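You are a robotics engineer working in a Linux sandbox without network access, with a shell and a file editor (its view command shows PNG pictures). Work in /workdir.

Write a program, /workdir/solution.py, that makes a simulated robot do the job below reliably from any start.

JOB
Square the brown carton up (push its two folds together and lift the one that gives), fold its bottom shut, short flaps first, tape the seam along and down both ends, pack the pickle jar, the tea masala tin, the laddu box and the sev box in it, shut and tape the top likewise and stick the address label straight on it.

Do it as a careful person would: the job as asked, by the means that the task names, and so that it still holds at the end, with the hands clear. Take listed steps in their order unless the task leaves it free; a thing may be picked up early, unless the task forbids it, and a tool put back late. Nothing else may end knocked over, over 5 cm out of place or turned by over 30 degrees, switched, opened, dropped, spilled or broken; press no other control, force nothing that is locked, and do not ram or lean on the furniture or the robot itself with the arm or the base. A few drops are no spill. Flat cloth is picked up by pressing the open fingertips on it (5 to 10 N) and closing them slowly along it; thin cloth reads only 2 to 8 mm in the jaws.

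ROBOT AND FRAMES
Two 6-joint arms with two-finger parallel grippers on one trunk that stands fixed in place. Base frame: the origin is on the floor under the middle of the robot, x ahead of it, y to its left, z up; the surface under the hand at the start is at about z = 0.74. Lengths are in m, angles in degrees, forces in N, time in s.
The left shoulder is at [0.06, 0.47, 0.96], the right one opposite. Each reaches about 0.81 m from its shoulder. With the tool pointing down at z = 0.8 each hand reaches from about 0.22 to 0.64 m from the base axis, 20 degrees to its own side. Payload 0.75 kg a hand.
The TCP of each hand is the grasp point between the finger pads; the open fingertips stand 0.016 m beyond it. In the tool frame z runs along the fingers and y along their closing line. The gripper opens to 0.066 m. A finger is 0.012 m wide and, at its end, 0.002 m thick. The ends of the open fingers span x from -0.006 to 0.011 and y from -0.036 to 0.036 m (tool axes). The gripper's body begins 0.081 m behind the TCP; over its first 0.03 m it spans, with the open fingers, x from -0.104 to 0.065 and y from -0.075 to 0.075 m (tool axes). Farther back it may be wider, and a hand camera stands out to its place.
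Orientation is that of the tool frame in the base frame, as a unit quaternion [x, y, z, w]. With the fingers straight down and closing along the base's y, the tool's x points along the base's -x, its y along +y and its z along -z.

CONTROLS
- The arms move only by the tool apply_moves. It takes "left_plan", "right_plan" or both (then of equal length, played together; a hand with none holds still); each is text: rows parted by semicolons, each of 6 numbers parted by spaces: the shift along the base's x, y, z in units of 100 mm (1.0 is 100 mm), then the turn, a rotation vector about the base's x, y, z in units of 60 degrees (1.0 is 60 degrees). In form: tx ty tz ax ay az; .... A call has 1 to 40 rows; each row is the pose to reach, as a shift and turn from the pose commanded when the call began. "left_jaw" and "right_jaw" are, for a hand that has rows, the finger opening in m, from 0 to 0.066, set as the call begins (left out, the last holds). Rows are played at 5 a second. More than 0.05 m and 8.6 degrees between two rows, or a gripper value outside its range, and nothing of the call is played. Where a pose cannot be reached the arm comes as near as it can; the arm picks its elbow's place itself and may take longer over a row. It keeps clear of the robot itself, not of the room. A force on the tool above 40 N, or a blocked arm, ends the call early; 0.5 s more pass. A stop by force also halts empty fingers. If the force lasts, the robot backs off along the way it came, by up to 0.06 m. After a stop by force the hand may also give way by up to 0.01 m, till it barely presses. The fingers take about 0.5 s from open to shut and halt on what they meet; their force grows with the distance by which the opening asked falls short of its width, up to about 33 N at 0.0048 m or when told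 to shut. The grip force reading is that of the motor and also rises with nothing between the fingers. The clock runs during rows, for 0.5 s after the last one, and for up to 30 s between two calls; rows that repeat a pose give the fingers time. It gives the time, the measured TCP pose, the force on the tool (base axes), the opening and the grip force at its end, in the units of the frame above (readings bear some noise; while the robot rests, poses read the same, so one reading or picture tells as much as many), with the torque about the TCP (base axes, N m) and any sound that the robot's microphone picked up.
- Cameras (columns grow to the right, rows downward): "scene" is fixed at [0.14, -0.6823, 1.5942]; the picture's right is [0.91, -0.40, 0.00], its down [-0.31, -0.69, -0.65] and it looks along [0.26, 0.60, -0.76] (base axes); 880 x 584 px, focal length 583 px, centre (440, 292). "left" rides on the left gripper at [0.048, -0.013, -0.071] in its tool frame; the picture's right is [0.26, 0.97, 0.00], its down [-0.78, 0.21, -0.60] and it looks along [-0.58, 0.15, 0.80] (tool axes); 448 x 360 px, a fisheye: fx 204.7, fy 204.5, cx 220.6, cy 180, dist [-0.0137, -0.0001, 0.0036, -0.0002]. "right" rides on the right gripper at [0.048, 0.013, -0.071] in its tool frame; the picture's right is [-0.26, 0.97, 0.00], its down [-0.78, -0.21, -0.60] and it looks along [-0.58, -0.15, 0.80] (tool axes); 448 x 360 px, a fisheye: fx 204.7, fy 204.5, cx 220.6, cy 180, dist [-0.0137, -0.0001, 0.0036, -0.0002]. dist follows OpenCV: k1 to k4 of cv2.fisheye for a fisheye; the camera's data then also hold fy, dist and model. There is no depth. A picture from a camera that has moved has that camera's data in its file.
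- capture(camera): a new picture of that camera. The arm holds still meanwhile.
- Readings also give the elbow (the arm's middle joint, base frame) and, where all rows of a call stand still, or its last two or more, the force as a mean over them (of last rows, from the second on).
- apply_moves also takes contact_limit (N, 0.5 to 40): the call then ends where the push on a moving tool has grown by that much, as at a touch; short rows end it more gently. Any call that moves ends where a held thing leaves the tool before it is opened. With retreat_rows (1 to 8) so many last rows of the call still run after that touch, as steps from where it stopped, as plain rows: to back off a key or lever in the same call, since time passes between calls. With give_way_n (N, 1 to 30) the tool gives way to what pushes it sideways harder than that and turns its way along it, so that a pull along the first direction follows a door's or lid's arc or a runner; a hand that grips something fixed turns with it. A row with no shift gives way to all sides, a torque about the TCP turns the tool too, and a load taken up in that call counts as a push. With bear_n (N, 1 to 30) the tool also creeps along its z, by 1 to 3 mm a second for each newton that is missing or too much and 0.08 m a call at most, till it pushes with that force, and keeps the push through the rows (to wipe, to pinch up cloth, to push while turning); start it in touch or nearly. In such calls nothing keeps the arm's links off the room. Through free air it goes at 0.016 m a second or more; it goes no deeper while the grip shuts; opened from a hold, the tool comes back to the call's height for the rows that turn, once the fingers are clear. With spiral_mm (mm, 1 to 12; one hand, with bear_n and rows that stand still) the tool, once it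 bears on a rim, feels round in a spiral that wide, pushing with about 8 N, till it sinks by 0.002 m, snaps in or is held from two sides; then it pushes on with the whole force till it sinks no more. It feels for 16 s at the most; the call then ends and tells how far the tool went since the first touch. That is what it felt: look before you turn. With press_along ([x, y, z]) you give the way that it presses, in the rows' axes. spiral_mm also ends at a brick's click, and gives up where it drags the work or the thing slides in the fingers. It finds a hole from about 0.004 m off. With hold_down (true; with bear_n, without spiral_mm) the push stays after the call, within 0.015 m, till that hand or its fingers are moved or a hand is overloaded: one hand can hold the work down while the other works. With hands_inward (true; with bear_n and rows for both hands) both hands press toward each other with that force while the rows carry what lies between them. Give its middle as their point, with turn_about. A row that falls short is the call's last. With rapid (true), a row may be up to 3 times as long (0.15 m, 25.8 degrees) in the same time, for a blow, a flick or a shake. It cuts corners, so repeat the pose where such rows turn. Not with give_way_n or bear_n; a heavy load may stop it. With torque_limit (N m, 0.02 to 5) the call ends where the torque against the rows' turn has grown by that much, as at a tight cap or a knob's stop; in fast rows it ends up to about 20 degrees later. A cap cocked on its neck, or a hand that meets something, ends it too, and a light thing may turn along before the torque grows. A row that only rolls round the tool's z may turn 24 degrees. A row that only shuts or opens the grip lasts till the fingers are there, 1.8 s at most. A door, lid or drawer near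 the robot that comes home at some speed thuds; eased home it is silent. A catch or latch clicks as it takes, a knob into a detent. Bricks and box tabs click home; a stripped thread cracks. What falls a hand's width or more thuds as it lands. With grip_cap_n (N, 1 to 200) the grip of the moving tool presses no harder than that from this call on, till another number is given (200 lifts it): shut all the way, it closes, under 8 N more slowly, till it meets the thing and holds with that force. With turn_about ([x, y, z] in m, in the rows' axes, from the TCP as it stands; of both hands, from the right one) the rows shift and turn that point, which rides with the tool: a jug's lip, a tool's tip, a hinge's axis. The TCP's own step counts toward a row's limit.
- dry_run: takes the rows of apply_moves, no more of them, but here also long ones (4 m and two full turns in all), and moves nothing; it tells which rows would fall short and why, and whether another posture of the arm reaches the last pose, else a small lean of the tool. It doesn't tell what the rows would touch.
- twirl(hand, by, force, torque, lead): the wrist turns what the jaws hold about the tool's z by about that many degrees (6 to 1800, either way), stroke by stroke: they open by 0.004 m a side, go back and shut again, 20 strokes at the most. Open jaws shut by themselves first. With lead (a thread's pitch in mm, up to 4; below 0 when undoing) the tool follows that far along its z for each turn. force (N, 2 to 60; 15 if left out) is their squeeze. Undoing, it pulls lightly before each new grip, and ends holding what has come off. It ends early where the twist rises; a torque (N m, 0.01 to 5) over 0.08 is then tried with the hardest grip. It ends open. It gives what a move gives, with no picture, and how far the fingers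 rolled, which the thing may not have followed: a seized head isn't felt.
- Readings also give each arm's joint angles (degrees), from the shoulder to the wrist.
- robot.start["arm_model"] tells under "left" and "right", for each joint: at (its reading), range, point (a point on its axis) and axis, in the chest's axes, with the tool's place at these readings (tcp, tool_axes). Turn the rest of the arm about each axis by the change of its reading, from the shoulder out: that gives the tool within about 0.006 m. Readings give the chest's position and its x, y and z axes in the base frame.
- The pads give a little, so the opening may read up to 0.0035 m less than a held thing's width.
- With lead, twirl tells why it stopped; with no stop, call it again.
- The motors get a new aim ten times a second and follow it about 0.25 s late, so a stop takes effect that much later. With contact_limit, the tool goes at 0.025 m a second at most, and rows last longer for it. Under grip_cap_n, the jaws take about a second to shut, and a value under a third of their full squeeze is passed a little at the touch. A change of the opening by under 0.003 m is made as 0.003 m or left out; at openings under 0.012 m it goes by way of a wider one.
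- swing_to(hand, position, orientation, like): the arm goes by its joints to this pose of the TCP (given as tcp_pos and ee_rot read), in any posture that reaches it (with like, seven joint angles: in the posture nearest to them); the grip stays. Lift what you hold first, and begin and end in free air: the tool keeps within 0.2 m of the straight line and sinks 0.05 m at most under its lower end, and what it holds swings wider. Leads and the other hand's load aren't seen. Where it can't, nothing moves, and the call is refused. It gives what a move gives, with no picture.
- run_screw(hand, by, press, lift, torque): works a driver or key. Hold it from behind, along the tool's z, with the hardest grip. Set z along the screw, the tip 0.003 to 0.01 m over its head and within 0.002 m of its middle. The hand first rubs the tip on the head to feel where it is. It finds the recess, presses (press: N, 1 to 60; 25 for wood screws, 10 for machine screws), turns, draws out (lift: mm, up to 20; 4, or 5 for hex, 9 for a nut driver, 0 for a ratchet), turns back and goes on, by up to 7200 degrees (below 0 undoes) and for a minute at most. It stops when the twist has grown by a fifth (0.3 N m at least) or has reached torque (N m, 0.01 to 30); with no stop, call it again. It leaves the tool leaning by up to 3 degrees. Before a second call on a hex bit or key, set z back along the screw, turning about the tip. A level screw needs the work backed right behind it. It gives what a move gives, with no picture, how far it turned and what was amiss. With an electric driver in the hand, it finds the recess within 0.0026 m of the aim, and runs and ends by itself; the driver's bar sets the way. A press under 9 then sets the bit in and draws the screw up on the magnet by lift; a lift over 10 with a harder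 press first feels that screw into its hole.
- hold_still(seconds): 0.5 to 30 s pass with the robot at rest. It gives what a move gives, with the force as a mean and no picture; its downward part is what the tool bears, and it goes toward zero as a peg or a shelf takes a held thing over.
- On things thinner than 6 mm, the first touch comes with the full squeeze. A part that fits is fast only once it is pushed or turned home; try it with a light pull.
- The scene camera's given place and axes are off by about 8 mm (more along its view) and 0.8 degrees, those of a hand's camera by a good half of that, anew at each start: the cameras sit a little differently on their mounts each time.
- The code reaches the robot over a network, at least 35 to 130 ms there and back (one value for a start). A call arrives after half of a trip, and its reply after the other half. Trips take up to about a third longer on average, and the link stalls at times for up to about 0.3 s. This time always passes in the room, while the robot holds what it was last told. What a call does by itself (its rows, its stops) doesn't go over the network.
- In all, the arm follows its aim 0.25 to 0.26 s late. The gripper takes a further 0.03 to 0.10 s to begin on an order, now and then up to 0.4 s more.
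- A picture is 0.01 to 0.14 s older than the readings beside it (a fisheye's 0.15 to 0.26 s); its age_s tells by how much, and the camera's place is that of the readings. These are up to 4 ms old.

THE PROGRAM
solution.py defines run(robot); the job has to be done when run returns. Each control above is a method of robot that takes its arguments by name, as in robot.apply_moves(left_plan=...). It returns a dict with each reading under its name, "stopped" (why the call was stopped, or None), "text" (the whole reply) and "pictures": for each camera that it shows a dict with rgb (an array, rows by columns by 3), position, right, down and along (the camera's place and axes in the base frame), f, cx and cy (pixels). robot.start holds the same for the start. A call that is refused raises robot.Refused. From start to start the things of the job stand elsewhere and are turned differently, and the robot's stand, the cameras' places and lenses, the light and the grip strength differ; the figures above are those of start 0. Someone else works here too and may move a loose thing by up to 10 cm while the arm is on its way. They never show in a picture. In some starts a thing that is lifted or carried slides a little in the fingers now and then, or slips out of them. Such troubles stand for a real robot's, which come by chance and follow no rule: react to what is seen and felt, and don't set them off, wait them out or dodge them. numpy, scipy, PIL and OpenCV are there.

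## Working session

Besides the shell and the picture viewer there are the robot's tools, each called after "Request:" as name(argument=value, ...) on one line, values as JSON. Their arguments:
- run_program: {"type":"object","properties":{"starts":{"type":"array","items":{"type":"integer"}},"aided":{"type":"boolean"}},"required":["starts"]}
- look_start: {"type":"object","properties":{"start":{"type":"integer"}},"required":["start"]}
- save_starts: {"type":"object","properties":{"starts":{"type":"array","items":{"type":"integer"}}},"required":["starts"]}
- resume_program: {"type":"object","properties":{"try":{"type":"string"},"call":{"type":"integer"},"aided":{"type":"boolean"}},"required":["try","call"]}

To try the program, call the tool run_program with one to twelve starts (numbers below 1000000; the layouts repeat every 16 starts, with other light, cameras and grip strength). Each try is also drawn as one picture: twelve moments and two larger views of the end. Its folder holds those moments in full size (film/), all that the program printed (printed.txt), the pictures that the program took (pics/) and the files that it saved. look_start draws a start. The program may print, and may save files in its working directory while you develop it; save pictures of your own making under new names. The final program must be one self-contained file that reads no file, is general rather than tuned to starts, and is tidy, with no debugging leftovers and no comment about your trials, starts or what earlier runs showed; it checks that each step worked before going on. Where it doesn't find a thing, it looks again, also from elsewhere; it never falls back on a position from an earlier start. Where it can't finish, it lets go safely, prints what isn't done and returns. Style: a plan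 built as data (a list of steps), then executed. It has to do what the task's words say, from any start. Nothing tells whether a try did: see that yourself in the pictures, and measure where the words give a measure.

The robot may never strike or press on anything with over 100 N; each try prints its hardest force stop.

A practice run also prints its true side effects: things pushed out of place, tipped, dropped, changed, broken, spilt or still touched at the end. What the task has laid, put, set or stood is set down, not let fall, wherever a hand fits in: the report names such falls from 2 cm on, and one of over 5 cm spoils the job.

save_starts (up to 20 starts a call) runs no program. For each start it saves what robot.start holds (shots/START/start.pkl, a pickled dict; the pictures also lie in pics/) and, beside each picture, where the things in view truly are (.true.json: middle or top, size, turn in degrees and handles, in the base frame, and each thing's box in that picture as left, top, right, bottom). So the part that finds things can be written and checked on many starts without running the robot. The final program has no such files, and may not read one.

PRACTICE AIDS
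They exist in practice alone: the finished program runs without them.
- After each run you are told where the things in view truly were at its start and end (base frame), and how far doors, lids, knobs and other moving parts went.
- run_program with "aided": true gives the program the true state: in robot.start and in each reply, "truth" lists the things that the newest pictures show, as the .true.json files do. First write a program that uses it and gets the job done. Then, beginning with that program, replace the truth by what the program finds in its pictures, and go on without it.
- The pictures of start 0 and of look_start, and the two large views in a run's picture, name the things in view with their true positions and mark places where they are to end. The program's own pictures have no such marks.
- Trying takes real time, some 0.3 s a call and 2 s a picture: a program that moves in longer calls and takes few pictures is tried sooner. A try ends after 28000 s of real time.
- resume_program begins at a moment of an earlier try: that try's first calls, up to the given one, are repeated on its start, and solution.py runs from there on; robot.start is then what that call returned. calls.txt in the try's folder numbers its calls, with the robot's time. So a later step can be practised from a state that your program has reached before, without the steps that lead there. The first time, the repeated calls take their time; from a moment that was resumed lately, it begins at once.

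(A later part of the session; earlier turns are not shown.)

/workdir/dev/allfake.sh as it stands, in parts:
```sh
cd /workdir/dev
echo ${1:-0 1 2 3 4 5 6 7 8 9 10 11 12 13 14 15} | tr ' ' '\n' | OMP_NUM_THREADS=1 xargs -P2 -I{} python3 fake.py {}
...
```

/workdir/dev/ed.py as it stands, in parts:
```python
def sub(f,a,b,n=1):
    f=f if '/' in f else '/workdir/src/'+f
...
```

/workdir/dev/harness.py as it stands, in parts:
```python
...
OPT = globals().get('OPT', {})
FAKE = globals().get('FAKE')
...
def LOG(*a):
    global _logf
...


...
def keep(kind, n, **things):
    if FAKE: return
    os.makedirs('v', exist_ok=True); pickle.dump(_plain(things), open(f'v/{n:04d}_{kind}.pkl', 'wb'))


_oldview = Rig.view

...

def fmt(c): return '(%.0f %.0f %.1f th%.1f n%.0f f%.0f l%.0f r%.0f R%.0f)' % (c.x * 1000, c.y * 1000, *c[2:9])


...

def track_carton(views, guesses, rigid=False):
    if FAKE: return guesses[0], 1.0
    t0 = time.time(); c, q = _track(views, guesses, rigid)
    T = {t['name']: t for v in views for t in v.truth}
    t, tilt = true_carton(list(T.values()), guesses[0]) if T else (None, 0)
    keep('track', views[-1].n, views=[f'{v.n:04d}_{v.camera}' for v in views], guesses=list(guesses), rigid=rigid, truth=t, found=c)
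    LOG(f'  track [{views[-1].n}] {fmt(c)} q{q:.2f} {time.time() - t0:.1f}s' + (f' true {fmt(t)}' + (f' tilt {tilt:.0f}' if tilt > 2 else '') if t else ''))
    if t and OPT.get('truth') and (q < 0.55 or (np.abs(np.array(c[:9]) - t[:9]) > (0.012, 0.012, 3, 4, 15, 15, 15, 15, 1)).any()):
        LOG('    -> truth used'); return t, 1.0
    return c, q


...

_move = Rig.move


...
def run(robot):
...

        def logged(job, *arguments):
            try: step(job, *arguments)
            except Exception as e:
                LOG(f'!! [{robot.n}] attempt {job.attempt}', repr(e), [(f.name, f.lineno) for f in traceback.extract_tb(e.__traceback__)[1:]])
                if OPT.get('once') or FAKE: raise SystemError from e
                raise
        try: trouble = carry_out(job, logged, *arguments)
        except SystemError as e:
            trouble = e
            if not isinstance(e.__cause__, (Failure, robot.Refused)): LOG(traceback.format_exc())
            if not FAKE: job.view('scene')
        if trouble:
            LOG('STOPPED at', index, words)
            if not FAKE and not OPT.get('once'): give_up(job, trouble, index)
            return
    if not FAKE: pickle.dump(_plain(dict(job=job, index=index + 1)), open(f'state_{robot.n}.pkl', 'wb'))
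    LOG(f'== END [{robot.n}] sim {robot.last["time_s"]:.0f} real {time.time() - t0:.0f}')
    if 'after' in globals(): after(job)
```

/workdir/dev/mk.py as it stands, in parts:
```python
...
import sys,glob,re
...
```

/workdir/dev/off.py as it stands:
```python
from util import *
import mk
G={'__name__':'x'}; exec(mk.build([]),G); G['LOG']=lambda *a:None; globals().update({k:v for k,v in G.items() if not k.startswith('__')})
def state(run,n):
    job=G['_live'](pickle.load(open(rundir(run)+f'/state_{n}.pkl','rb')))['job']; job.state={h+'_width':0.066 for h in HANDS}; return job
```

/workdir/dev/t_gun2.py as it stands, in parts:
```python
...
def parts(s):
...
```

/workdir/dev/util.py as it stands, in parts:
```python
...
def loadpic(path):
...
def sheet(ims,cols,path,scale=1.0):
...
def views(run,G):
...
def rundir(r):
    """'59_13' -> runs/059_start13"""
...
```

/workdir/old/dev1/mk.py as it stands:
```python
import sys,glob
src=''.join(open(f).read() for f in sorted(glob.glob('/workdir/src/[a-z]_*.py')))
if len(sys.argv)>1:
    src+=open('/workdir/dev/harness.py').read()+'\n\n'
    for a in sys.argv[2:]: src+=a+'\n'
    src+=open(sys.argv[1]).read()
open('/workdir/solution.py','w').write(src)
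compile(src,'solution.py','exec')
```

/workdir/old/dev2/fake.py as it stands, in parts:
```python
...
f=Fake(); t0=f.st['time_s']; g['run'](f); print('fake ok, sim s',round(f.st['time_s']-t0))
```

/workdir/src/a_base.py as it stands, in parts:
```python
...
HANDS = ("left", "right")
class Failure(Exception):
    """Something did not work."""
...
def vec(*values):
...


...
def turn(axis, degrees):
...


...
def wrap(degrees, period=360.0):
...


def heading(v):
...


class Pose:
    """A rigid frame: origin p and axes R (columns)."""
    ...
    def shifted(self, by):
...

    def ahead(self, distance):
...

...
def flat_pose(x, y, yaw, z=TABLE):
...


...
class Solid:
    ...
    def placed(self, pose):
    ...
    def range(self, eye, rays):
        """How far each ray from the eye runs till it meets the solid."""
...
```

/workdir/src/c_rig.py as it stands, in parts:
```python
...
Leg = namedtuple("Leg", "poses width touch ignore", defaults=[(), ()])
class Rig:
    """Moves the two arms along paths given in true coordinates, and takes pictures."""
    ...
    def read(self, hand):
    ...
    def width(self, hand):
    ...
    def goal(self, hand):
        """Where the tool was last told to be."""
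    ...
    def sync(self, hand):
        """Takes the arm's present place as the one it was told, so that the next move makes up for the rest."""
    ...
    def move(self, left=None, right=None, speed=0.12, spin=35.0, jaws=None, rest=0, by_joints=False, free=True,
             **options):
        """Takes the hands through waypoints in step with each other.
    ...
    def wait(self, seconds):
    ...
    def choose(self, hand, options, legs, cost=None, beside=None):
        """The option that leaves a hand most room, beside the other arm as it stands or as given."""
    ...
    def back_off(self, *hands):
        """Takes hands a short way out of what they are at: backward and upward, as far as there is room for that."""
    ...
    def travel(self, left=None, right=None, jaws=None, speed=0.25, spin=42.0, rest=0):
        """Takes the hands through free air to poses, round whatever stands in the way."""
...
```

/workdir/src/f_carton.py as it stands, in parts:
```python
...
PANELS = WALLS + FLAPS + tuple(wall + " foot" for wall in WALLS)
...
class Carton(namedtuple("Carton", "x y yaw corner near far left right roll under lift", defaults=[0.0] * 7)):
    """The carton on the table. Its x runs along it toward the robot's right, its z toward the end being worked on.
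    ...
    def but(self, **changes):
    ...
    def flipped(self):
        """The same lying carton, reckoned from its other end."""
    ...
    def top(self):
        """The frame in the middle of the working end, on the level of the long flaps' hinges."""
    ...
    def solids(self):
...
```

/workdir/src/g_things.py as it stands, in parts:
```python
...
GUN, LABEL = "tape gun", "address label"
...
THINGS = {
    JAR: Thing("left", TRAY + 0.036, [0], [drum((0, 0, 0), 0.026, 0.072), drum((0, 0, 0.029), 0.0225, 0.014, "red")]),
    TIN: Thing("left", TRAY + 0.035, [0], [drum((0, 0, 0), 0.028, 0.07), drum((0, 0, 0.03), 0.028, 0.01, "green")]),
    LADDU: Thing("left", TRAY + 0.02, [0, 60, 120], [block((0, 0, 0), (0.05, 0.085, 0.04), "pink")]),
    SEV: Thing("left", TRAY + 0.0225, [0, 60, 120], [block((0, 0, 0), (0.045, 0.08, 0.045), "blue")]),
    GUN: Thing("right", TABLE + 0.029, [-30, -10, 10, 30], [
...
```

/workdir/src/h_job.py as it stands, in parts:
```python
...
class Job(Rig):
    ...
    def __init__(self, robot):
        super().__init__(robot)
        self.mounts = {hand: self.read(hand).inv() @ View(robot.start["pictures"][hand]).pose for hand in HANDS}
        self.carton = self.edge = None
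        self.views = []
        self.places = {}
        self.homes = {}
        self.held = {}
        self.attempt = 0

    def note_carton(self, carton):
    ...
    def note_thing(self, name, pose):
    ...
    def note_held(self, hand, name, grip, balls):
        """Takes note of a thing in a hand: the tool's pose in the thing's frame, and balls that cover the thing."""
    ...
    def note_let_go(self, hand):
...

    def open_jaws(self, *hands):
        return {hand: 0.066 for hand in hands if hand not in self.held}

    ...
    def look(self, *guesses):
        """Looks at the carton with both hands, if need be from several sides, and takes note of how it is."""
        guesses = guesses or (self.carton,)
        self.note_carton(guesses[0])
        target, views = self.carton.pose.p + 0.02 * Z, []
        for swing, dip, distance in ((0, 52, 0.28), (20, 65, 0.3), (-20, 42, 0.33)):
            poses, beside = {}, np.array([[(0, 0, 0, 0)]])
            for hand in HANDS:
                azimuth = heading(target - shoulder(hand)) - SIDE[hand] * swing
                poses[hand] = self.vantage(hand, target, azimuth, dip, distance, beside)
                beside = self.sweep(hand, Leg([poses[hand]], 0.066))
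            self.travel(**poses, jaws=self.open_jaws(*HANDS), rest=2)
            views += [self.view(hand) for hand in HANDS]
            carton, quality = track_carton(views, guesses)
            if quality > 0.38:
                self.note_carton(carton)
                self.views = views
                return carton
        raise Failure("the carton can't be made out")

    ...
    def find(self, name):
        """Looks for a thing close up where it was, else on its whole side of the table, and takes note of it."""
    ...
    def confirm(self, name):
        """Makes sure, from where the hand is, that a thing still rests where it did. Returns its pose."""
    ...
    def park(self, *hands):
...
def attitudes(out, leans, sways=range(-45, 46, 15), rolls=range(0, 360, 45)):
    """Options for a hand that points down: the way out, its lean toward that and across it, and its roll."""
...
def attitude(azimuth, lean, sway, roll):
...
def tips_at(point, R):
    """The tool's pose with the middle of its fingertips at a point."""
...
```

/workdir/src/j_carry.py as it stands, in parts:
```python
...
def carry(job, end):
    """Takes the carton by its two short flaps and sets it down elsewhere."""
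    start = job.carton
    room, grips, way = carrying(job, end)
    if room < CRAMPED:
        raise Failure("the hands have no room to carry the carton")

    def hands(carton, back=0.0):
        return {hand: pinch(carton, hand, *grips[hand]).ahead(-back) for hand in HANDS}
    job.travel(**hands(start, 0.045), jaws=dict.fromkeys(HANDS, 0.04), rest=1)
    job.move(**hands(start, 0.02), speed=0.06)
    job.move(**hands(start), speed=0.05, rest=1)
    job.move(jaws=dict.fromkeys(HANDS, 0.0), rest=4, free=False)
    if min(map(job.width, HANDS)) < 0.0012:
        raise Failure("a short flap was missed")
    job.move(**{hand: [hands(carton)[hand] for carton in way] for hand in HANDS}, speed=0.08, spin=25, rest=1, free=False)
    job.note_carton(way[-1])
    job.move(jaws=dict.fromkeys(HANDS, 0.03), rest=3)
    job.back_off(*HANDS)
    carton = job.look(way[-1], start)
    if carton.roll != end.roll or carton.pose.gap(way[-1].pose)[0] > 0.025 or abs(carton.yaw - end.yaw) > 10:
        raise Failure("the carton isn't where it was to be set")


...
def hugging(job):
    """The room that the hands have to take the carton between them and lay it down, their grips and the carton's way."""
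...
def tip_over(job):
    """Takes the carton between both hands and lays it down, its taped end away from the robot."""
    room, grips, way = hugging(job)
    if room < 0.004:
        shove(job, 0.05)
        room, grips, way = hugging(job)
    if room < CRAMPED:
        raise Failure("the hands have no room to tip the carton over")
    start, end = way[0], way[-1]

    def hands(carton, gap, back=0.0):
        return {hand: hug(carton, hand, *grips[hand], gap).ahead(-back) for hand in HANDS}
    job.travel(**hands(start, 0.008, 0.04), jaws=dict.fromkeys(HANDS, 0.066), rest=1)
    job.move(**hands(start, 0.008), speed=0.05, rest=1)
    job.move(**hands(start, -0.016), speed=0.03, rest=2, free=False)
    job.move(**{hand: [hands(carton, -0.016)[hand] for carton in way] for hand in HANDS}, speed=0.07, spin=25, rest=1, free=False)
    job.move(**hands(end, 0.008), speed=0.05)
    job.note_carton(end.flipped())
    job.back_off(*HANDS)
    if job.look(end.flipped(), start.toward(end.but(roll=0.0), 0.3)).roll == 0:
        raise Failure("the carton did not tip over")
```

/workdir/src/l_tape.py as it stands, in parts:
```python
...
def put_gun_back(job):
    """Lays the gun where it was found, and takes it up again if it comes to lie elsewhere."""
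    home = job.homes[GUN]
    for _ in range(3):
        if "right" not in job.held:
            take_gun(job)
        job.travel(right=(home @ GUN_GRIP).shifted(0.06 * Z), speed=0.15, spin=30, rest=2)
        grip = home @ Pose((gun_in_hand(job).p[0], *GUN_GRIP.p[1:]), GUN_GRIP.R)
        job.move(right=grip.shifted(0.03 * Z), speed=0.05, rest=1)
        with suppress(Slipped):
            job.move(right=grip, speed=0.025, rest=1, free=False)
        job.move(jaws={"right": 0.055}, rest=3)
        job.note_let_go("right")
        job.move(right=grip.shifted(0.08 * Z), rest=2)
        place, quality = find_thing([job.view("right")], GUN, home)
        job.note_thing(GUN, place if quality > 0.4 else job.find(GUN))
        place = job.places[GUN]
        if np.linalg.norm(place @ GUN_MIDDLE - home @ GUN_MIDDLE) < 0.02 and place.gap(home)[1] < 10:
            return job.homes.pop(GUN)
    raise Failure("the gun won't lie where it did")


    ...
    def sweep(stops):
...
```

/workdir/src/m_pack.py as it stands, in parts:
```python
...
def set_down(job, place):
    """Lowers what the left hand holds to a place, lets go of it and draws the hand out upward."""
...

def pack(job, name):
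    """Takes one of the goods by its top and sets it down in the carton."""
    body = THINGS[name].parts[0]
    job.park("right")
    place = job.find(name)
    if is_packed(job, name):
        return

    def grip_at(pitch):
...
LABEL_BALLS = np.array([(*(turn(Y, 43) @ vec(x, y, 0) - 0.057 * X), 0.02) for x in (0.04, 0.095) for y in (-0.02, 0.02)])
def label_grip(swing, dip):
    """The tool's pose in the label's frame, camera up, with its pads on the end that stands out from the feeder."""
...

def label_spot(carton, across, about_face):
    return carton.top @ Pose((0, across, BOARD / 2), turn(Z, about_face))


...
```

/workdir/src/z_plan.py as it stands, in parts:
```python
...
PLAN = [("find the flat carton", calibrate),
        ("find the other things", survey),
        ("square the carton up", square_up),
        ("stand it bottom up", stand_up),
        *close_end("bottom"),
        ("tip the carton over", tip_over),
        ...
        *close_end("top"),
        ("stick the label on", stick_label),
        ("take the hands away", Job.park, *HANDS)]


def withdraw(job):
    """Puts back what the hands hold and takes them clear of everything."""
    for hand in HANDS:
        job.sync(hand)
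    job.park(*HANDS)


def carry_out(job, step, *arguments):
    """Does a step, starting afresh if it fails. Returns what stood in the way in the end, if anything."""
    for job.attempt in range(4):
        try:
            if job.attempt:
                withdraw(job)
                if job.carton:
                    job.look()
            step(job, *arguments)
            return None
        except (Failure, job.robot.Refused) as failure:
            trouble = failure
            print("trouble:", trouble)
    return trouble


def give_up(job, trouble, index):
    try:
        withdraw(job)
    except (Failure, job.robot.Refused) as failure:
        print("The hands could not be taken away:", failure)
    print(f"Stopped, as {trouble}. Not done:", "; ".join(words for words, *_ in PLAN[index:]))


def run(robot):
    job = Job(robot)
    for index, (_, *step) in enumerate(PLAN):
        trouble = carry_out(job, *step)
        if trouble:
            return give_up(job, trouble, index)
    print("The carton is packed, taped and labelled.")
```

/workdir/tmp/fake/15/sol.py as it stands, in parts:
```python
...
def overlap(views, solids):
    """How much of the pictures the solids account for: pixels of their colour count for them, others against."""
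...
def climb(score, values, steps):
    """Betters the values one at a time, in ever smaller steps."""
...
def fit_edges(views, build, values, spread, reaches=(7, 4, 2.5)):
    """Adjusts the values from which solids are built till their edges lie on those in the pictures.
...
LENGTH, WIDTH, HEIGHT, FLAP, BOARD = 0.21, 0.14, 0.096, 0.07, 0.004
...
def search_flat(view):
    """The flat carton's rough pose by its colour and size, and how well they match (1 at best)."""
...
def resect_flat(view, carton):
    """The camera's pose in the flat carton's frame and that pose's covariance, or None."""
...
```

View /workdir/tmp/a.png

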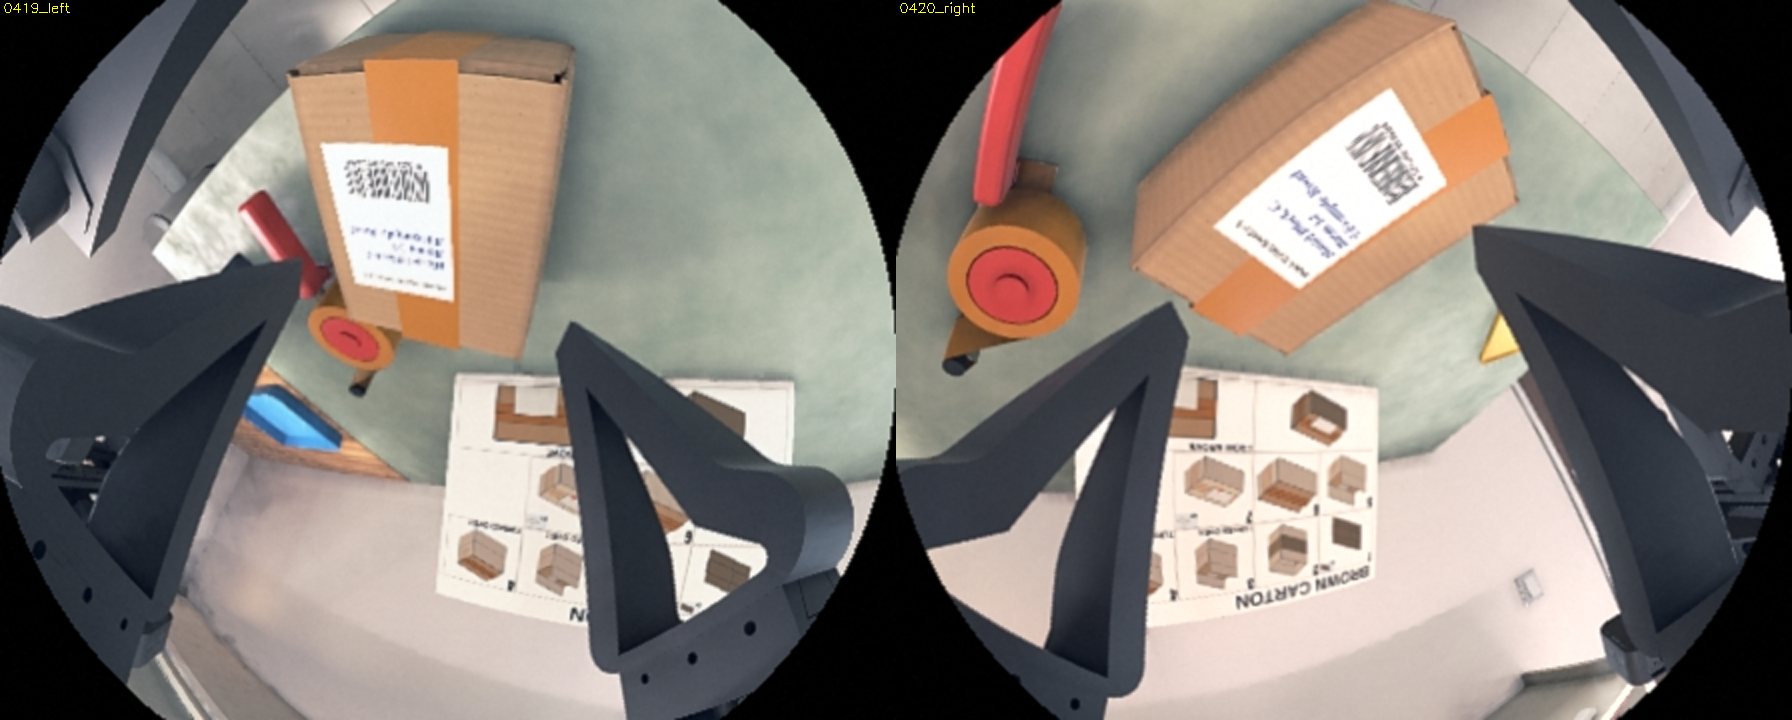

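```bash
cd /workdir; cat src/e_flat.py src/i_square.py; nproc; for d in runs/059*; do echo $d $(stat -c %y $d/solution.py | cut -c12-19) $(stat -c %y $d/log.pkl | cut -c12-19) $(stat -c %w $d/log.pkl | cut -c12-19) $(tail -1 $d/calls.txt); done
```

```text
# ---------------------------------------------------------------- the flat carton and the calibration on it

LENGTH, WIDTH, HEIGHT, FLAP, BOARD = 0.21, 0.14, 0.096, 0.07, 0.004


def from_above(view, image, z, centre, half, pitch):
    """The image laid on a level, rows along x and columns along y; 0 outside the picture."""
    xs, ys = (centre[i] + np.arange(-half[i], half[i] + 1e-9, pitch) for i in (0, 1))
    points = np.stack(np.broadcast_arrays(xs[:, None], ys[None, :], z), -1)
    pixels = view.project(points).astype(np.float32)
    return cv2.remap(image.astype(np.float32), pixels[..., 0], pixels[..., 1], cv2.INTER_LINEAR), points


def along(segments):
    """Marks along segments, each given by its start, its end and the inward direction."""
    marks = []
    for a, b, inward in segments:
        length = np.linalg.norm(b - a)
        marks += [(a + (b - a) * t / length, (b - a) / length, inward)
                  for t in np.linspace(0.004, length - 0.004, int(length / 0.008))]
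    return np.array(marks)


def flat_marks():
    """The outline and the creases of the flat carton's upper layer; x runs along it from the short wall."""
    def at(u, v):
        return vec(u, v, min(0.0125, 0.0076 + (u + 0.175) / 28))
    edges = [(at(-0.1746, -0.044), at(-0.1746, 0.044), X), (at(0.175, -0.044), at(0.175, 0.044), -X)]
    lines = []
    for s in (-1, 1):
        edges += [(at(-0.172, s * 0.1145), at(-0.038, s * 0.1145), -s * Y),
                  (at(-0.032, s * 0.118), at(0.172, s * 0.118), -s * Y),
                  (at(-0.172, s * 0.05), at(-0.172, s * 0.114), X),
                  (at(0.1717, s * 0.05), at(0.1717, s * 0.118), -X)]
        lines += [(at(-0.172, s * 0.0439), at(-0.038, s * 0.0439), Y),
                  (at(-0.032, s * 0.0478), at(0.172, s * 0.0478), Y),
                  (at(-0.035, s * 0.05), at(-0.035, s * 0.112), X)]
    return along(edges), along(lines)


def search_flat(view):
    """The flat carton's rough pose by its colour and size, and how well they match (1 at best)."""
    pitch = 0.006
    evidence = (2 * view.colours["card"] - 1) * (1 - view.hidden)
    plan, points = from_above(view, evidence, TABLE + 0.01, (0.42, 0.0), (0.45, 0.55), pitch)
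    grid = np.stack(np.meshgrid(*[np.arange(-40, 41) * pitch] * 2, indexing="ij"), -1)
    best = (-1.0, None)
    for yaw in range(-140, -39, 4):
        outside = (np.abs(grid @ turn(Z, yaw)[:2, :2]) - (0.175, 0.117)).max(-1)
        template = (outside < 0).astype(np.float32) - ((outside > 0) & (outside < 0.025))
        score = cv2.filter2D(plan, -1, template / np.abs(template).sum(), borderType=cv2.BORDER_CONSTANT)
        i, j = np.unravel_index(score.argmax(), score.shape)
        if score[i, j] > best[0]:
            best = (score[i, j], flat_pose(*points[i, j, :2], yaw))
    return best[1], best[0]


def resect_flat(view, carton):
    """The camera's pose in the flat carton's frame and that pose's covariance, or None."""
    edges, lines = (placed(marks, carton) for marks in flat_marks())
    rgb, first = view.rgb.astype(np.float32), view.pose
    for reach in (18, 12, 7, 4, 3, 2.5):
        if reach > 3:
            finds = [(edges, *trace(view, view.colours["card"], edges, reach), 0.1)]
        else:
            finds = [(edges, *trace(view, rgb[..., 0] - 0.5 * rgb[..., 2], edges, reach), 12),
                     (lines, *trace(view, rgb.mean(2), lines, reach, "valley"), 3)]
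        marks, found, normal = (np.concatenate([f[k][f[3] > f[4]] for f in finds]) for k in range(3))

        def misfit(six):
            gaps = ((view.project(marks[:, 0], first.nudged(six)) - found) * normal).sum(1)
            return np.r_[gaps, six * np.repeat([12, 3], 3) * reach]
        fit = least_squares(misfit, first.to(view.pose), loss="cauchy", f_scale=reach / 6, x_scale=0.01)
        view.pose = first.nudged(fit.x)
    seen, view.pose = view.pose, first
    if (np.abs(fit.fun[:-6]) < 0.7).sum() < 110:
        return None
    axes = np.kron(np.eye(2), carton.R)
    return carton.inv() @ seen, axes.T @ np.linalg.inv(fit.jac.T @ fit.jac) @ axes * 0.25


def solve_errors(sightings, carton):
    """The errors of both arms and the carton's pose that explain the sightings, and each one's misfit."""
    floor = np.diag([0.0004 ** 2] * 3 + [0.0012 ** 2] * 3)
    weights = [np.linalg.inv(np.linalg.cholesky(s["covariance"] + floor)) for s in sightings]

    def unpack(x):
        errors = {hand: ArmErrors(hand, x[12 * i:12 * i + 12] * ArmErrors.SPREAD) for i, hand in enumerate(HANDS)}
        return errors, carton.nudged(vec(x[24], x[25], 0, 0, 0, 5 * x[26]) * 0.05)

    def misfit(x):
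        errors, pose = unpack(x)
        return np.concatenate([w @ s["camera"].to(pose.inv() @ errors[s["hand"]].true_camera(s["read"], s["joints"]))
                               for w, s in zip(weights, sightings)] + [x])
    fit = least_squares(misfit, np.zeros(27), loss="soft_l1", f_scale=2.0, max_nfev=25)
    return *unpack(fit.x), np.linalg.norm(fit.fun[:-27].reshape(-1, 6), axis=1)


def sight_flat(view, hand):
    rough, score = search_flat(view)
    result = resect_flat(view, rough) if score > 0.35 else None
    if result is None:
        return None
    return dict(hand=hand, read=view.read, joints=view.joints, camera=result[0], covariance=result[1], rough=rough)


def survey_poses(hand, target, mount, count):
    """Tool poses that look at a target from many sides and so tell most about the arm's errors."""
    gaze = mount.R @ unit(vec(0, -0.3, 1))
    toward = heading(target - shoulder(hand))
    choices = []
    for lean, swing, roll, distance in np.array(np.meshgrid(
            (10, 30, 50), range(-120, 121, 40), range(-120, 121, 30), (0.22, 0.3))).reshape(4, -1).T:
        R = turn(Z, toward + swing) @ turn(Y, 90 - lean) @ turn(X, roll - swing) @ TOOL_AXES
        pose = Pose(target - R @ (distance * gaze + mount.p), R)
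        q, spare = joints_for(hand, pose)
        body = pose @ HAND_CORNERS
        if (spare > 0.02 and abs(q[3]) < 80 and abs(q[5]) < 125 and 25 < q[4] < 105 and (R @ gaze)[2] < -0.7
                and body[:, 2].min() > 0.87 and (body[:, 0] - 0.5 * (body[:, 2] - TABLE)).max() < 0.48
                and body[:, 0].min() > 0.17):
            effect = np.c_[jacobian(hand, q, pose @ mount.p), np.kron(np.eye(2), R)] * ArmErrors.SPREAD
            choices.append((pose, q, effect / np.repeat([0.0015, 0.003], 3)[:, None]))
    known, chosen = np.eye(12), []
    for _ in range(count):
        choice = choices.pop(int(np.argmax([np.linalg.slogdet(known + c[2].T @ c[2])[1] for c in choices])))
        known += choice[2].T @ choice[2]
        chosen.append(choice)
    return [c[0] for c in sorted(chosen, key=lambda c: c[1][5] + 0.5 * c[1][3])]


def parked(hand):
    return tool(vec(0.33, 0.43 * SIDE[hand], 1.02), -Z, Y)


# ---------------------------------------------------------------- squaring up

# The corner's angle, how hard the right and the left hand push the folds together and how far the right one leads upward.
OPENING = ((2, 0.004, 0.004, 0.002), (4, 0.008, 0.008, 0.008), (6, 0.012, 0.01, 0.008), (12, 0.013, 0.011, 0.003),
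           (25, 0.009, 0.008, 0.002), (40, 0.005, 0.004, 0.0), (55, 0.003, 0.002, -0.001), (68, 0.002, 0.001, -0.003),
           (78, 0.002, 0.001, -0.006))


class Folds:
    """Poses of the hands at the two folds of the lying carton: shut fingers on the left, one pad on the right."""

    def __init__(self, carton, shift=0.0):
        self.first = carton
        self.frame = flat_pose(carton.x, carton.y, carton.yaw) @ Pose(X * (shift - self.middle(carton.corner)))

    @staticmethod
    def middle(corner):
        return (LENGTH + WIDTH * cos_sin(corner)[0]) / 2

    def carton(self, corner):
        x, y, _ = self.frame @ (X * self.middle(corner))
        return self.first.but(x=x, y=y, corner=corner)

    def hand(self, hand, option, corner, push, rise, width=None, lean=None):
        across, sway, flip = option
        c, s = cos_sin(corner)
        if hand == "left":
            tip, offset, usual = vec(push, across, 0.0036), 0.002, -30
        else:
            span = vec(LENGTH + WIDTH * c, 0, WIDTH * s)
            tip, offset, usual = span - push * unit(span) + vec(0, across, BOARD), 0.033, np.interp(corner, (25, 90), (6, 30))
        R = turn(X, sway) @ turn(Y, usual if lean is None else lean)
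        tip = tip + (rise + 0.006 * abs(R[2, 1])) * Z - R @ X * (offset if width is None else width / 2)
        return self.frame @ tool(tip, R @ -Z, R @ X * flip).ahead(-0.016)


def plan_opening(job):
    """How far the carton is to be slid once it is open, and how the hands are to stand at its folds."""
    start = job.carton.corner

    def worth(shift):
        folds = Folds(job.carton, shift)
        return min(0.03, *(job.carton_room(folds.carton(a)) for a in (78, 134))) - 0.1 * abs(folds.carton(90).y) - 0.02 * shift
    shift = max(np.linspace(0, 0.1, 11), key=worth)
    folds, slid = Folds(job.carton), Folds(job.carton, shift)

    def legs(hand, *option):
        poses = [folds.hand(hand, option, start, -0.012, rise) for rise in (0.06, 0.004)]
        poses += [folds.hand(hand, option, corner, 0, 0) for corner in (start, 40, 78)]
        poses += [slid.hand(hand, option, corner, 0, 0) for corner in ((78, 105, 130) if hand == "right" else (78,))]
        return [Leg(poses, 0.066 * (hand == "right"), PANELS + ("table",))]
    choices = [{hand: job.ranked(hand, list(product([across], range(-30, 31, 15), (-1, 1))), legs,
                                 lambda across, sway, flip: 2e-4 * abs(sway) + 0.1 * abs(across))[0] for hand in HANDS}
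               for across in np.linspace(-0.03, 0.03, 5)]
    best = max(choices, key=lambda choice: sum(min(worth, 0.008) + 0.1 * worth for worth, _ in choice.values()))
    LOG('  open', round(shift, 3), [(round(b[0], 4), b[1], explain(job, h, legs(h, *b[1]))) for h, b in best.items()])
    return shift, {hand: best[hand][1] for hand in HANDS}


def open_flat(job):
    """Pushes the folds together and lifts the right one till the carton leans the other way."""
    shift, options = plan_opening(job)
    start, folds = job.carton.corner, Folds(job.carton)
    level, bias = dict.fromkeys(HANDS, 0.0), dict.fromkeys(HANDS, 0.0)

    def at(hand, corner, push, rise, **form):
        return folds.hand(hand, options[hand], corner, push, rise + bias[hand], **form)

    def both(*place):
        return {hand: at(hand, *place) for hand in HANDS}

    def miss(hand, corner):
        """How far a hand is above its fold, by its readings."""
        return job.pose(hand).p[2] - at(hand, corner, 0, level[hand] - bias[hand]).p[2]

    def follow(rows, **manner):
        job.move(left=[at("left", corner, push, 0) for corner, _, push, _ in rows],
                 right=[at("right", corner, push, rise) for corner, push, _, rise in rows], rest=1, free=False, **manner)

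    job.travel(**both(start, -0.012, 0.06), jaws=dict.fromkeys(HANDS, 0.0), rest=2)
    job.confirm_carton(*HANDS)
    if start < 6:
        on_table = {"left": at("left", start, -0.012, -0.0016),
                    "right": at("right", start, -0.012, -BOARD - WIDTH * cos_sin(start)[1], width=0.0, lean=0)}
        for rise in (0.008, -0.006):
            job.move(**{hand: pose.shifted(rise * Z) for hand, pose in on_table.items()}, speed=0.05, rest=2, free=rise > 0)
        level = {hand: job.pose(hand).p[2] - pose.p[2] for hand, pose in on_table.items()}
        LOG('  level', level)
        level["right"] += (0.0, 0.0012, -0.0012)[job.attempt % 3]
        bias.update(level)
        job.move(**both(start, -0.012, 0.02))
    job.move(jaws={"left": 0.0, "right": 0.066}, rest=3)
    for _ in range(4):
        job.move(**both(start, -0.016, 0.008), speed=0.06, rest=1)
        job.move(**both(start, -0.009, 0.002), speed=0.03, rest=1)
        job.move(**both(start, -0.002, 0.0), speed=0.03, rest=1, free=False)
        misses = {hand: miss(hand, start) for hand in HANDS}
        LOG('  misses', misses)
        if abs(misses["right"]) < 0.001 and abs(misses["left"]) < 0.0015:
            break
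        bias.update({hand: bias[hand] - 0.8 * misses[hand] for hand in HANDS})

    rows = [row for row in OPENING if row[0] >= start - 1]
    follow([row for row in rows if row[0] <= 25] or rows[:1], speed=0.03)
    corner = max(25, rows[0][0])
    slack = sum((at(hand, corner, 0, 0).p - job.pose(hand).p) @ folds.frame.R[:, 0] * -SIDE[hand] for hand in HANDS)
    LOG('  opened', slack, miss("right", corner))
    if not -0.007 < slack < 0.011 or miss("right", corner) < -0.025:
        raise Failure("the fold did not lift")
    follow([row for row in rows if row[0] > 25], speed=0.04, contact_limit=22)
    if shift:
        job.move(left=at("left", 78, 0.001, 0.014), speed=0.04, free=False)
        folds = Folds(job.carton, shift)
        job.move(left=at("left", 78, 0.001, 0.014), right=at("right", 78, 0.002, -0.005), speed=0.05, rest=1, free=False)
    job.move(right=at("right", 81, 0.002, -0.012), speed=0.03, rest=1, free=False)
    job.note_carton(folds.carton(80))
    job.move(left=at("left", 78, -0.014, 0.03), speed=0.1)
    job.park("left")
    job.move(right=[at("right", corner, 0, np.interp(corner, (88, 105), (-0.012, -0.006))) for corner in np.linspace(84, 128, 8)],
             speed=0.04, free=False)
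    job.wait(6)
    job.move(right=[at("right", corner, 0, rise) for corner, rise in ((120, 0), (110, 0), (100, 0), (92, 0.003), (88, 0.04))],
             speed=0.05, rest=1)
    job.look(folds.carton(88), folds.carton(25))


def set_corners(job, seconds):
    """Leans the lying carton well past square with a fingertip on top, so that it springs back to square."""
    carton, folds = job.carton, Folds(job.carton)

    def at(corner, sink, lean, sway, flip):
        tip = vec(0.175, 0, BOARD) + (WIDTH + BOARD - sink) * vec(cos_sin(corner)[0], 0, cos_sin(corner)[1])
        return folds.frame @ tool(tip, turn(X, sway) @ turn(Y, lean) @ -Z, Y * flip).ahead(-0.016)

    def legs(hand, *option):
        return [Leg([at(*place, *option) for place in ((carton.corner, -0.03), (110, -0.04), (134, 0))], 0.0, PANELS)]
    options = list(product((24, 12, 36, 0), (0, 15, 30), (1, -1)))
    choices = {hand: job.ranked(hand, options, legs, lambda lean, sway, flip: 2e-4 * (abs(lean - 24) + sway))[0] for hand in HANDS}
    LOG('  corners', choices)
    hand = "right" if choices["right"][0] > CRAMPED else "left"
    option = choices[hand][1]
    job.park(other(hand))
    job.travel(**{hand: at(carton.corner, -0.03, *option)}, jaws={hand: 0.0}, rest=1)
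    job.move(**{hand: at(carton.corner, -0.008, *option)}, speed=0.05, rest=1)
    job.move(**{hand: [at(corner, 0.004, *option) for corner in np.linspace(carton.corner, 134, 8)]}, speed=0.05, free=False)
    job.wait(seconds)
    job.move(**{hand: [at(corner, 0, *option) for corner in np.linspace(134, 115, 4)] + [at(110, -0.04, *option)]}, speed=0.06)
    job.look(folds.carton(90))


def square_up(job):
    if job.carton.corner < 65:
        open_flat(job)
    for seconds in (5, 12, 25):
        if 65 <= job.carton.corner < 87:
            set_corners(job, seconds)
    if abs(job.carton.corner - 90) > 6:
        raise Failure("the carton isn't square")
2
runs/059_start1 15:26:32 15:28:01 15:26:33 47 67.2 s capture
runs/059_start13 15:26:31 15:27:36 15:26:33 33 49.6 s capture
```

```bash
cd /workdir/dev; cat > /tmp/e.py <<'E'
import sys; sys.path.insert(0,'/workdir/dev')
from ed import sub
sub('f_carton.py','''def track_carton(''','''def roam(views, carton):
    """The carton, shifted and turned to where it accounts for most of the pictures."""
    shifts = np.arange(-0.12, 0.121, 0.03)
    places = np.array(carton[:3]) + list(product(shifts, shifts, range(-45, 46, 15)))
    return max((Carton(*place, *carton[3:]) for place in places), key=lambda each: overlap(views, each.solids()))


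def track_carton(''')
sub('h_job.py','''        self.views = []
''','''        self.views = []
        self.guesses = []
''')
sub('h_job.py','''        guesses = guesses or (self.carton,)
        self.note_carton(guesses[0])
''','''        guesses = guesses or tuple(dict.fromkeys([self.carton, *self.guesses]))
        self.guesses += guesses
        self.note_carton(guesses[0])
''')
sub('h_job.py','''            if quality > 0.38:
                self.note_carton(carton)
                self.views = views
''','''            if quality < 0.38:
                carton, quality = track_carton(views, [roam(views, guess) for guess in guesses])
            if quality >= 0.38:
                self.note_carton(carton)
                self.views, self.guesses = views, [carton]
''')
sub('j_carry.py','''        raise Failure("a short flap was missed")
''','''        raise Failure("a short flap was missed")
    job.guesses.append(way[-1])
''')
sub('j_carry.py','''    room, grips, way = hugging(job)
    if room < 0.004:''','''    if job.carton.roll:
        return
    room, grips, way = hugging(job)
    if room < 0.004:''')
sub('j_carry.py','''    start, end = way[0], way[-1]
''','''    start, end = way[0], way[-1]
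    job.guesses += [end.flipped(), end.but(roll=0.0)]
''')
a=open('/workdir/src/z_plan.py').read()
i=a.index('def withdraw'); j=a.index('def run')
a=a[:i]+'''def withdraw(job):
    """Lets go of the carton, puts back what the hands hold and takes them clear of everything."""
    job.wait(1.5)
    for hand in HANDS:
        job.sync(hand)
    for hand, (name, _) in list(job.held.items()):
        if name != LABEL and job.width(hand) < 0.012:
            job.note_let_go(hand)
            job.note_thing(name, job.places[name])
    empty = [hand for hand in HANDS if hand not in job.held]
    if empty:
        job.move(jaws={hand: job.width(hand) + 0.012 for hand in empty}, rest=3, grip_cap_n=200)
    job.back_off(*HANDS)
    if "left" in job.held:
        put_back(job)
    job.park("left")
    if job.holds(GUN):
        put_gun_back(job)
    job.park("right")


def carry_out(job, step, *arguments):
    """Does a step, starting afresh if it fails. Returns what stood in the way in the end, if anything."""
    for job.attempt in range(5):
        try:
            if job.attempt:
                withdraw(job)
                if job.carton:
                    job.look()
            step(job, *arguments)
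            return None
        except Exception as failure:
            LOG('  trouble', job.attempt, repr(failure), [(f.name, f.lineno) for f in traceback.extract_tb(failure.__traceback__)[1:]])
            trouble = failure
    return trouble


def give_up(job, trouble, index):
    for _ in range(3):
        with suppress(Exception):
            withdraw(job)
            break
    print(f"Stopped, as {trouble}. Not done:", "; ".join(words for words, *_ in PLAN[index:]))


'''+a[j:]
open('/workdir/src/z_plan.py','w').write(a)
sub('h_job.py','''    def open_jaws(''','''    def holds(self, name):
        return self.held.get(THINGS[name].hand, [None])[0] == name

    def open_jaws(''')
sub('l_tape.py','if "right" not in job.held:','if not job.holds(GUN):')
sub('m_pack.py','''def pack(job, name):''','''def put_back(job):
    name, grip = job.held["left"]
    job.travel(left=(job.places[name] @ grip).shifted(0.09 * Z), speed=0.2, rest=2)
    set_down(job, job.places[name])


def pack(job, name):''')
a=open('/workdir/src/m_pack.py').read()
i=a.index('def label_spot')
a=a[:i]+'''def label_spots(carton):
    """The places where the label lies straight on the carton's top."""
    return [carton.top @ Pose((0, across, BOARD / 2), turn(Z, about_face)) for across in (-0.02, 0.02) for about_face in (0, 180)]


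def laying(spot, grip):
    """The way of the hand that lays the hanging label down, free end first, without dragging it."""
    return [spot @ grip.shifted(vec(0.1 - np.sqrt(0.01 - height ** 2), 0, height)) for height in (0.07, 0.06, 0.05, 0.04, 0.03, 0.024)]


def take_label(job):
    """Pulls the label off its feeder, with a grip from which it can be laid on the carton."""
    place = job.find(LABEL)

    def legs(hand, swing, dip, spot):
        grip = label_grip(swing, dip)
        return [Leg([place @ grip.shifted(-0.035 * X), place @ grip], 0.03, [LABEL]), Leg(laying(spot, grip)[::5], 0.008, PANELS)]
    options = product([*range(-90, -29, 10), *range(30, 91, 10)], (25, 30, 40), label_spots(job.carton))
    grip = label_grip(*job.choose("right", options, legs, lambda swing, dip, _: 1e-4 * (abs(abs(swing) - 65) + abs(dip - 30)))[:2])
    job.travel(right=place @ grip.shifted(vec(-0.035, 0, 0.015)), jaws={"right": 0.066}, rest=2)
    place = job.confirm(LABEL)
    job.move(right=[place @ grip.shifted(-back * X) for back in (0.035, 0.017)], jaws={"right": 0.03}, speed=0.04, rest=1)
    job.move(right=place @ grip, speed=0.04, rest=1)
    job.move(jaws={"right": 0.0}, rest=4, free=False)
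    job.note_held("right", LABEL, grip, LABEL_BALLS)
    job.move(right=[place @ grip.shifted(by) for by in (vec(-0.043, 0, 0.026), vec(-0.033, 0, 0.075), vec(-0.033, 0, 0.135))], speed=0.05)


def lay_label(job):
    """Lays the label on the carton; the left hand pins it there while the right one lets go."""
    grip = job.held["right"][1]
    spot, = job.choose("right", [[spot] for spot in label_spots(job.carton)],
                       lambda hand, spot: [Leg(laying(spot, grip)[::5], 0.008, ignore=PANELS)])
    way = laying(spot, grip)

    def pinning(heights, *form):
        return [tips_at(spot @ vec(0.04, 0, z), attitude(*form)) for z in heights]
    forms = attitudes(job.carton.top.R[:, 1], (10, 25, 40), (-40, -20, 0, 20, 40), range(0, 360, 30))
    pin = pinning((0.04, 0.008, -0.004), *job.choose("left", forms, lambda hand, *form: [Leg(pinning((0.04, 0.004), *form), 0.0, PANELS)],
                                                    beside=job.sweep("right", Leg(way[-1:], 0.008))))
    job.travel(right=way[0].shifted(0.03 * Z), rest=2)
    job.note_let_go("right")
    job.move(right=way, speed=0.04, rest=1)
    job.travel(left=pin[0], jaws={"left": 0.0}, rest=1)
    job.move(left=pin[1], speed=0.05, rest=1)
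    job.move(left=pin[2], speed=0.03, rest=2, free=False)
    loose = way[-1].shifted(0.003 * Z)
    job.move(right=loose, jaws={"right": 0.008}, rest=4, free=False)
    job.move(right=loose.shifted(-0.05 * spot.R[:, 0]), speed=0.03, free=False)
    job.move(right=job.goal("right").ahead(-0.05).shifted(0.04 * Z), jaws={"right": 0.05})
    job.move(left=pin[1::-1])


def label_on_carton(job):
    """Where the last look shows the label on the carton's top, or None."""
    def pose(values):
        return job.carton.top @ flat_pose(*values, BOARD / 2)

    def build(values):
        return [THINGS[LABEL].parts[-1].placed(pose(values))]
    rough = max((climb(lambda values: overlap(job.views, build(values)), (0, across, 0), (0.01, 0.01, 8)) for across in (-0.02, 0.02)),
                key=lambda result: result[1])[0]
    values, quality = fit_edges(job.views, build, rough, vec(0.005, 0.005, 4))
    LOG('  label', values, round(quality, 2))
    return pose(values) if quality > 0.35 and (np.abs(values[:2]) < (0.07, 0.05)).all() else None


def stick_label(job):
    if job.holds(LABEL) or label_on_carton(job) is None:
        job.park("left")
        if not job.holds(LABEL):
            take_label(job)
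        lay_label(job)
        job.look()
    if label_on_carton(job) is None:
        raise Failure("the label isn't on the carton")


def smooth_label(job):
    """Presses the label on from end to end, with a fingertip near each of its long edges."""
    spot = label_on_carton(job) or label_spots(job.carton)[0]

    def dabs(heights, *form):
        return [tips_at(spot @ vec(x, 0, z), attitude(*form)) for x in np.linspace(0.048, -0.048, 5) for z in heights]
    job.park("right")
    form = job.choose("left", attitudes(spot.R[:, 0], range(-40, 41, 10), [0], (0, 180)),
                      lambda hand, *form: [Leg(dabs([0.003], *form), 0.054, PANELS)], lambda azimuth, lean, *_: 1e-4 * abs(lean))
    way = dabs((0.012, -0.008, 0.012), *form)
    job.travel(left=way[0].shifted(0.02 * Z), jaws={"left": 0.054})
    job.move(left=way + [way[-1].shifted(0.03 * Z)], speed=0.04)
    job.look()
    spot = label_on_carton(job)
    if spot is None or abs(wrap(heading(spot.R[:, 0]) - job.carton.yaw, 180)) > 8:
        raise Failure("the label doesn't lie straight on the carton")
'''
open('/workdir/src/m_pack.py','w').write(a)
sub('z_plan.py','''        ("stick the label on", stick_label),
''','''        ("stick the label on", stick_label),
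        ("press the label down", smooth_label),
''')
sub('./harness.py','''                LOG(f'!! [{robot.n}] attempt {job.attempt}', repr(e), [(f.name, f.lineno) for f in traceback.extract_tb(e.__traceback__)[1:]])
                if OPT.get('once') or FAKE: raise SystemError from e
''','''                LOG(f'!! [{robot.n}] attempt {job.attempt}', repr(e), [(f.name, f.lineno) for f in traceback.extract_tb(e.__traceback__)[1:]])
                if OPT.get('once') or FAKE: raise SystemExit from e
''')
sub('./harness.py',"except SystemError as e:","except SystemExit as e:")
sub('./harness.py',"        if trouble:\n","        if trouble is not None:\n")
sub('./harness.py',"_move = Rig.move\n","""if FAKE:
    bare_spots = lambda job: []
    label_on_carton = lambda job: label_spots(job.carton)[0] if job.robot.tag[:5] == 'press' or 'LAID' in FAKE else FAKE.update(LAID=1)
_move = Rig.move
""")
sub('z_plan.py',"LOG('  trouble', job.attempt, repr(failure), [(f.name, f.lineno) for f in traceback.extract_tb(failure.__traceback__)[1:]])","LOG_TROUBLE(job, failure)".replace('LOG_TROUBLE(job, failure)',"LOG(*troubled(job, failure))"))
sub('./harness.py',"def fmt(c)","""def troubled(job, e):
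    tb = traceback.extract_tb(e.__traceback__)[1:]
    return ('  (again)',) if tb[0].name == 'logged' else (f'!! [{job.robot.n}] recovery {job.attempt}', repr(e), [(f.name, f.lineno) for f in tb])


def fmt(c)""")
E
python3 /tmp/e.py; grep -n "grip_cap" ../src/*.py | head; (time bash allfake.sh) > /tmp/allfake.txt 2>&1 &
sleep 1; python3 - <<'E'
from off import *
ims=[]
for s in (13,29,5,6,10,17):
    for c in ('scene','left','right'):
        im=loadpic(f'/workdir/shots/{s}/pics/000_{c}.png')['rgb']; ims.append(cv2.resize(im,(330,220) if c=='scene' else (274,220),interpolation=cv2.INTER_AREA))
sheet(ims,6,'/workdir/tmp/a.png')
E
```

```text
../src/m_pack.py:28:    job.move(jaws={"left": 2 * THINGS[name].parts[0].half[0] + 0.007}, rest=3, grip_cap_n=200)
../src/m_pack.py:64:    job.move(jaws={"left": 0.0}, rest=6, free=False, grip_cap_n=20)
../src/z_plan.py:42:        job.move(jaws={hand: job.width(hand) + 0.012 for hand in empty}, rest=3, grip_cap_n=200)
```

View /workdir/tmp/a.png

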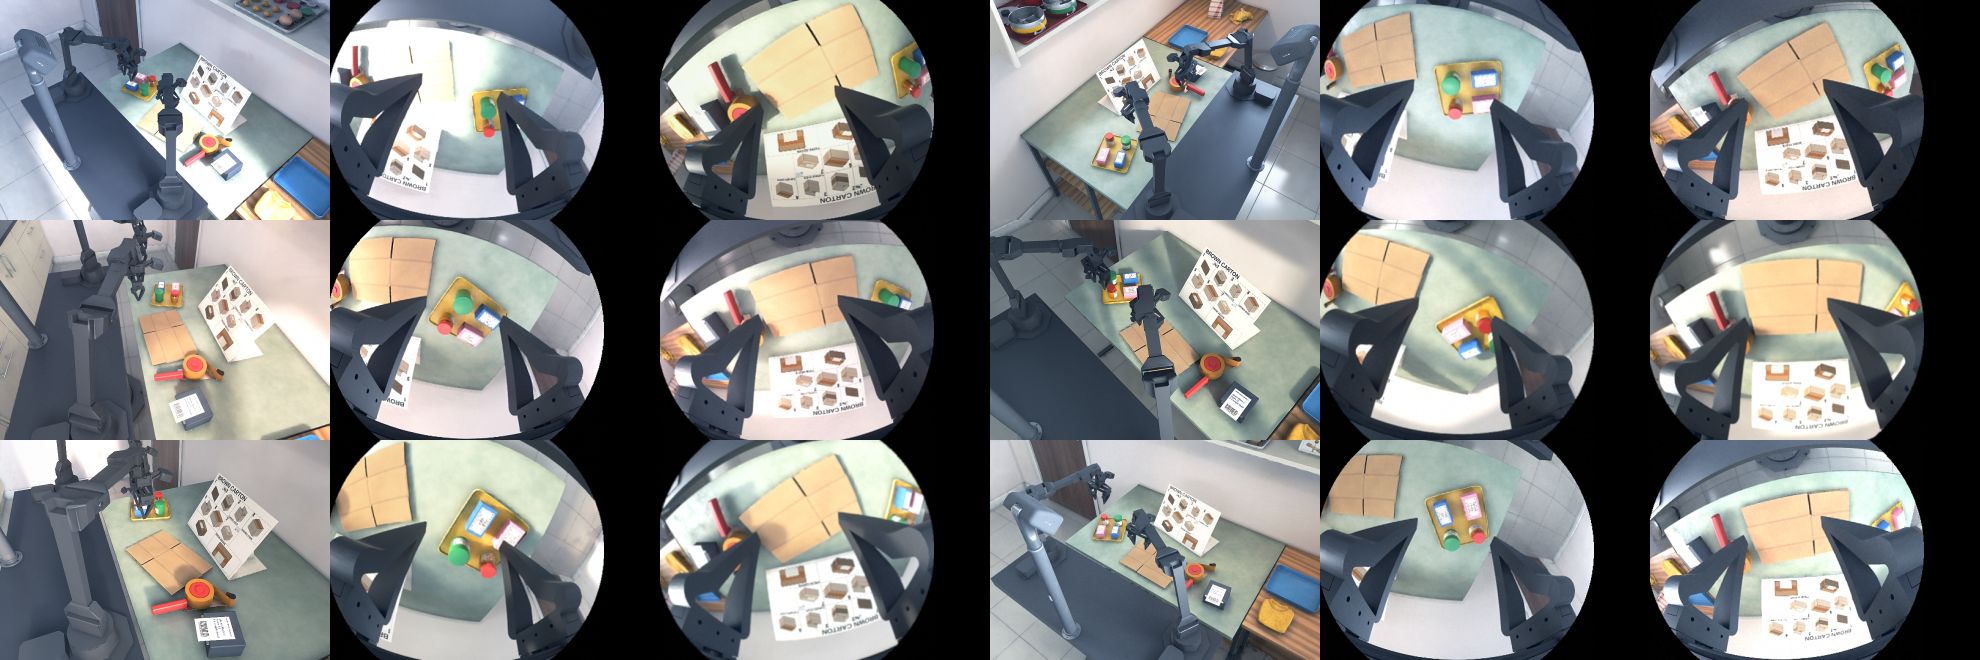

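```bash
cd /workdir/dev; python3 - <<'E'
from off import *
r=rundir('59_13'); V=views(r,G); ims=[]
for k,v in V.items():
    if 'scene' in k or not hasattr(v,'read'): continue
    P,s=search_flat(v); res=resect_flat(v,P) if s>0.2 else None
    print(k,round(s,2),res is not None, (P.p*1000).round(), round(heading(P.R[:,0])))
    ims.append(v.rgb)
sheet(ims,5,'/workdir/tmp/a.png',0.8)
E
```

```text
0002_right 0.59 True [390. -88. 740.] -72
0005_right 0.69 True [ 378. -100.  740.] -72
0007_right 0.68 True [372. -88. 740.] -72
0009_right 0.53 True [378. -58. 740.] -76
0011_right 0.66 True [390. -76. 740.] -72
0013_right 0.48 True [396. -94. 740.] -72
0015_right 0.74 True [390. -88. 740.] -72
0017_right 0.76 True [390. -94. 740.] -72
0020_left 0.21 True [384. -52. 740.] -72
0022_left 0.29 True [396. -52. 740.] -72
0024_left 0.16 False [396. -40. 740.] -72
0026_left 0.13 False [ 408. -346.  740.] -40
0028_left 0.08 False [  48. -238.  740.] -112
0030_left 0.09 False [ 444. -376.  740.] -40
0032_left 0.32 True [384. -76. 740.] -76
```

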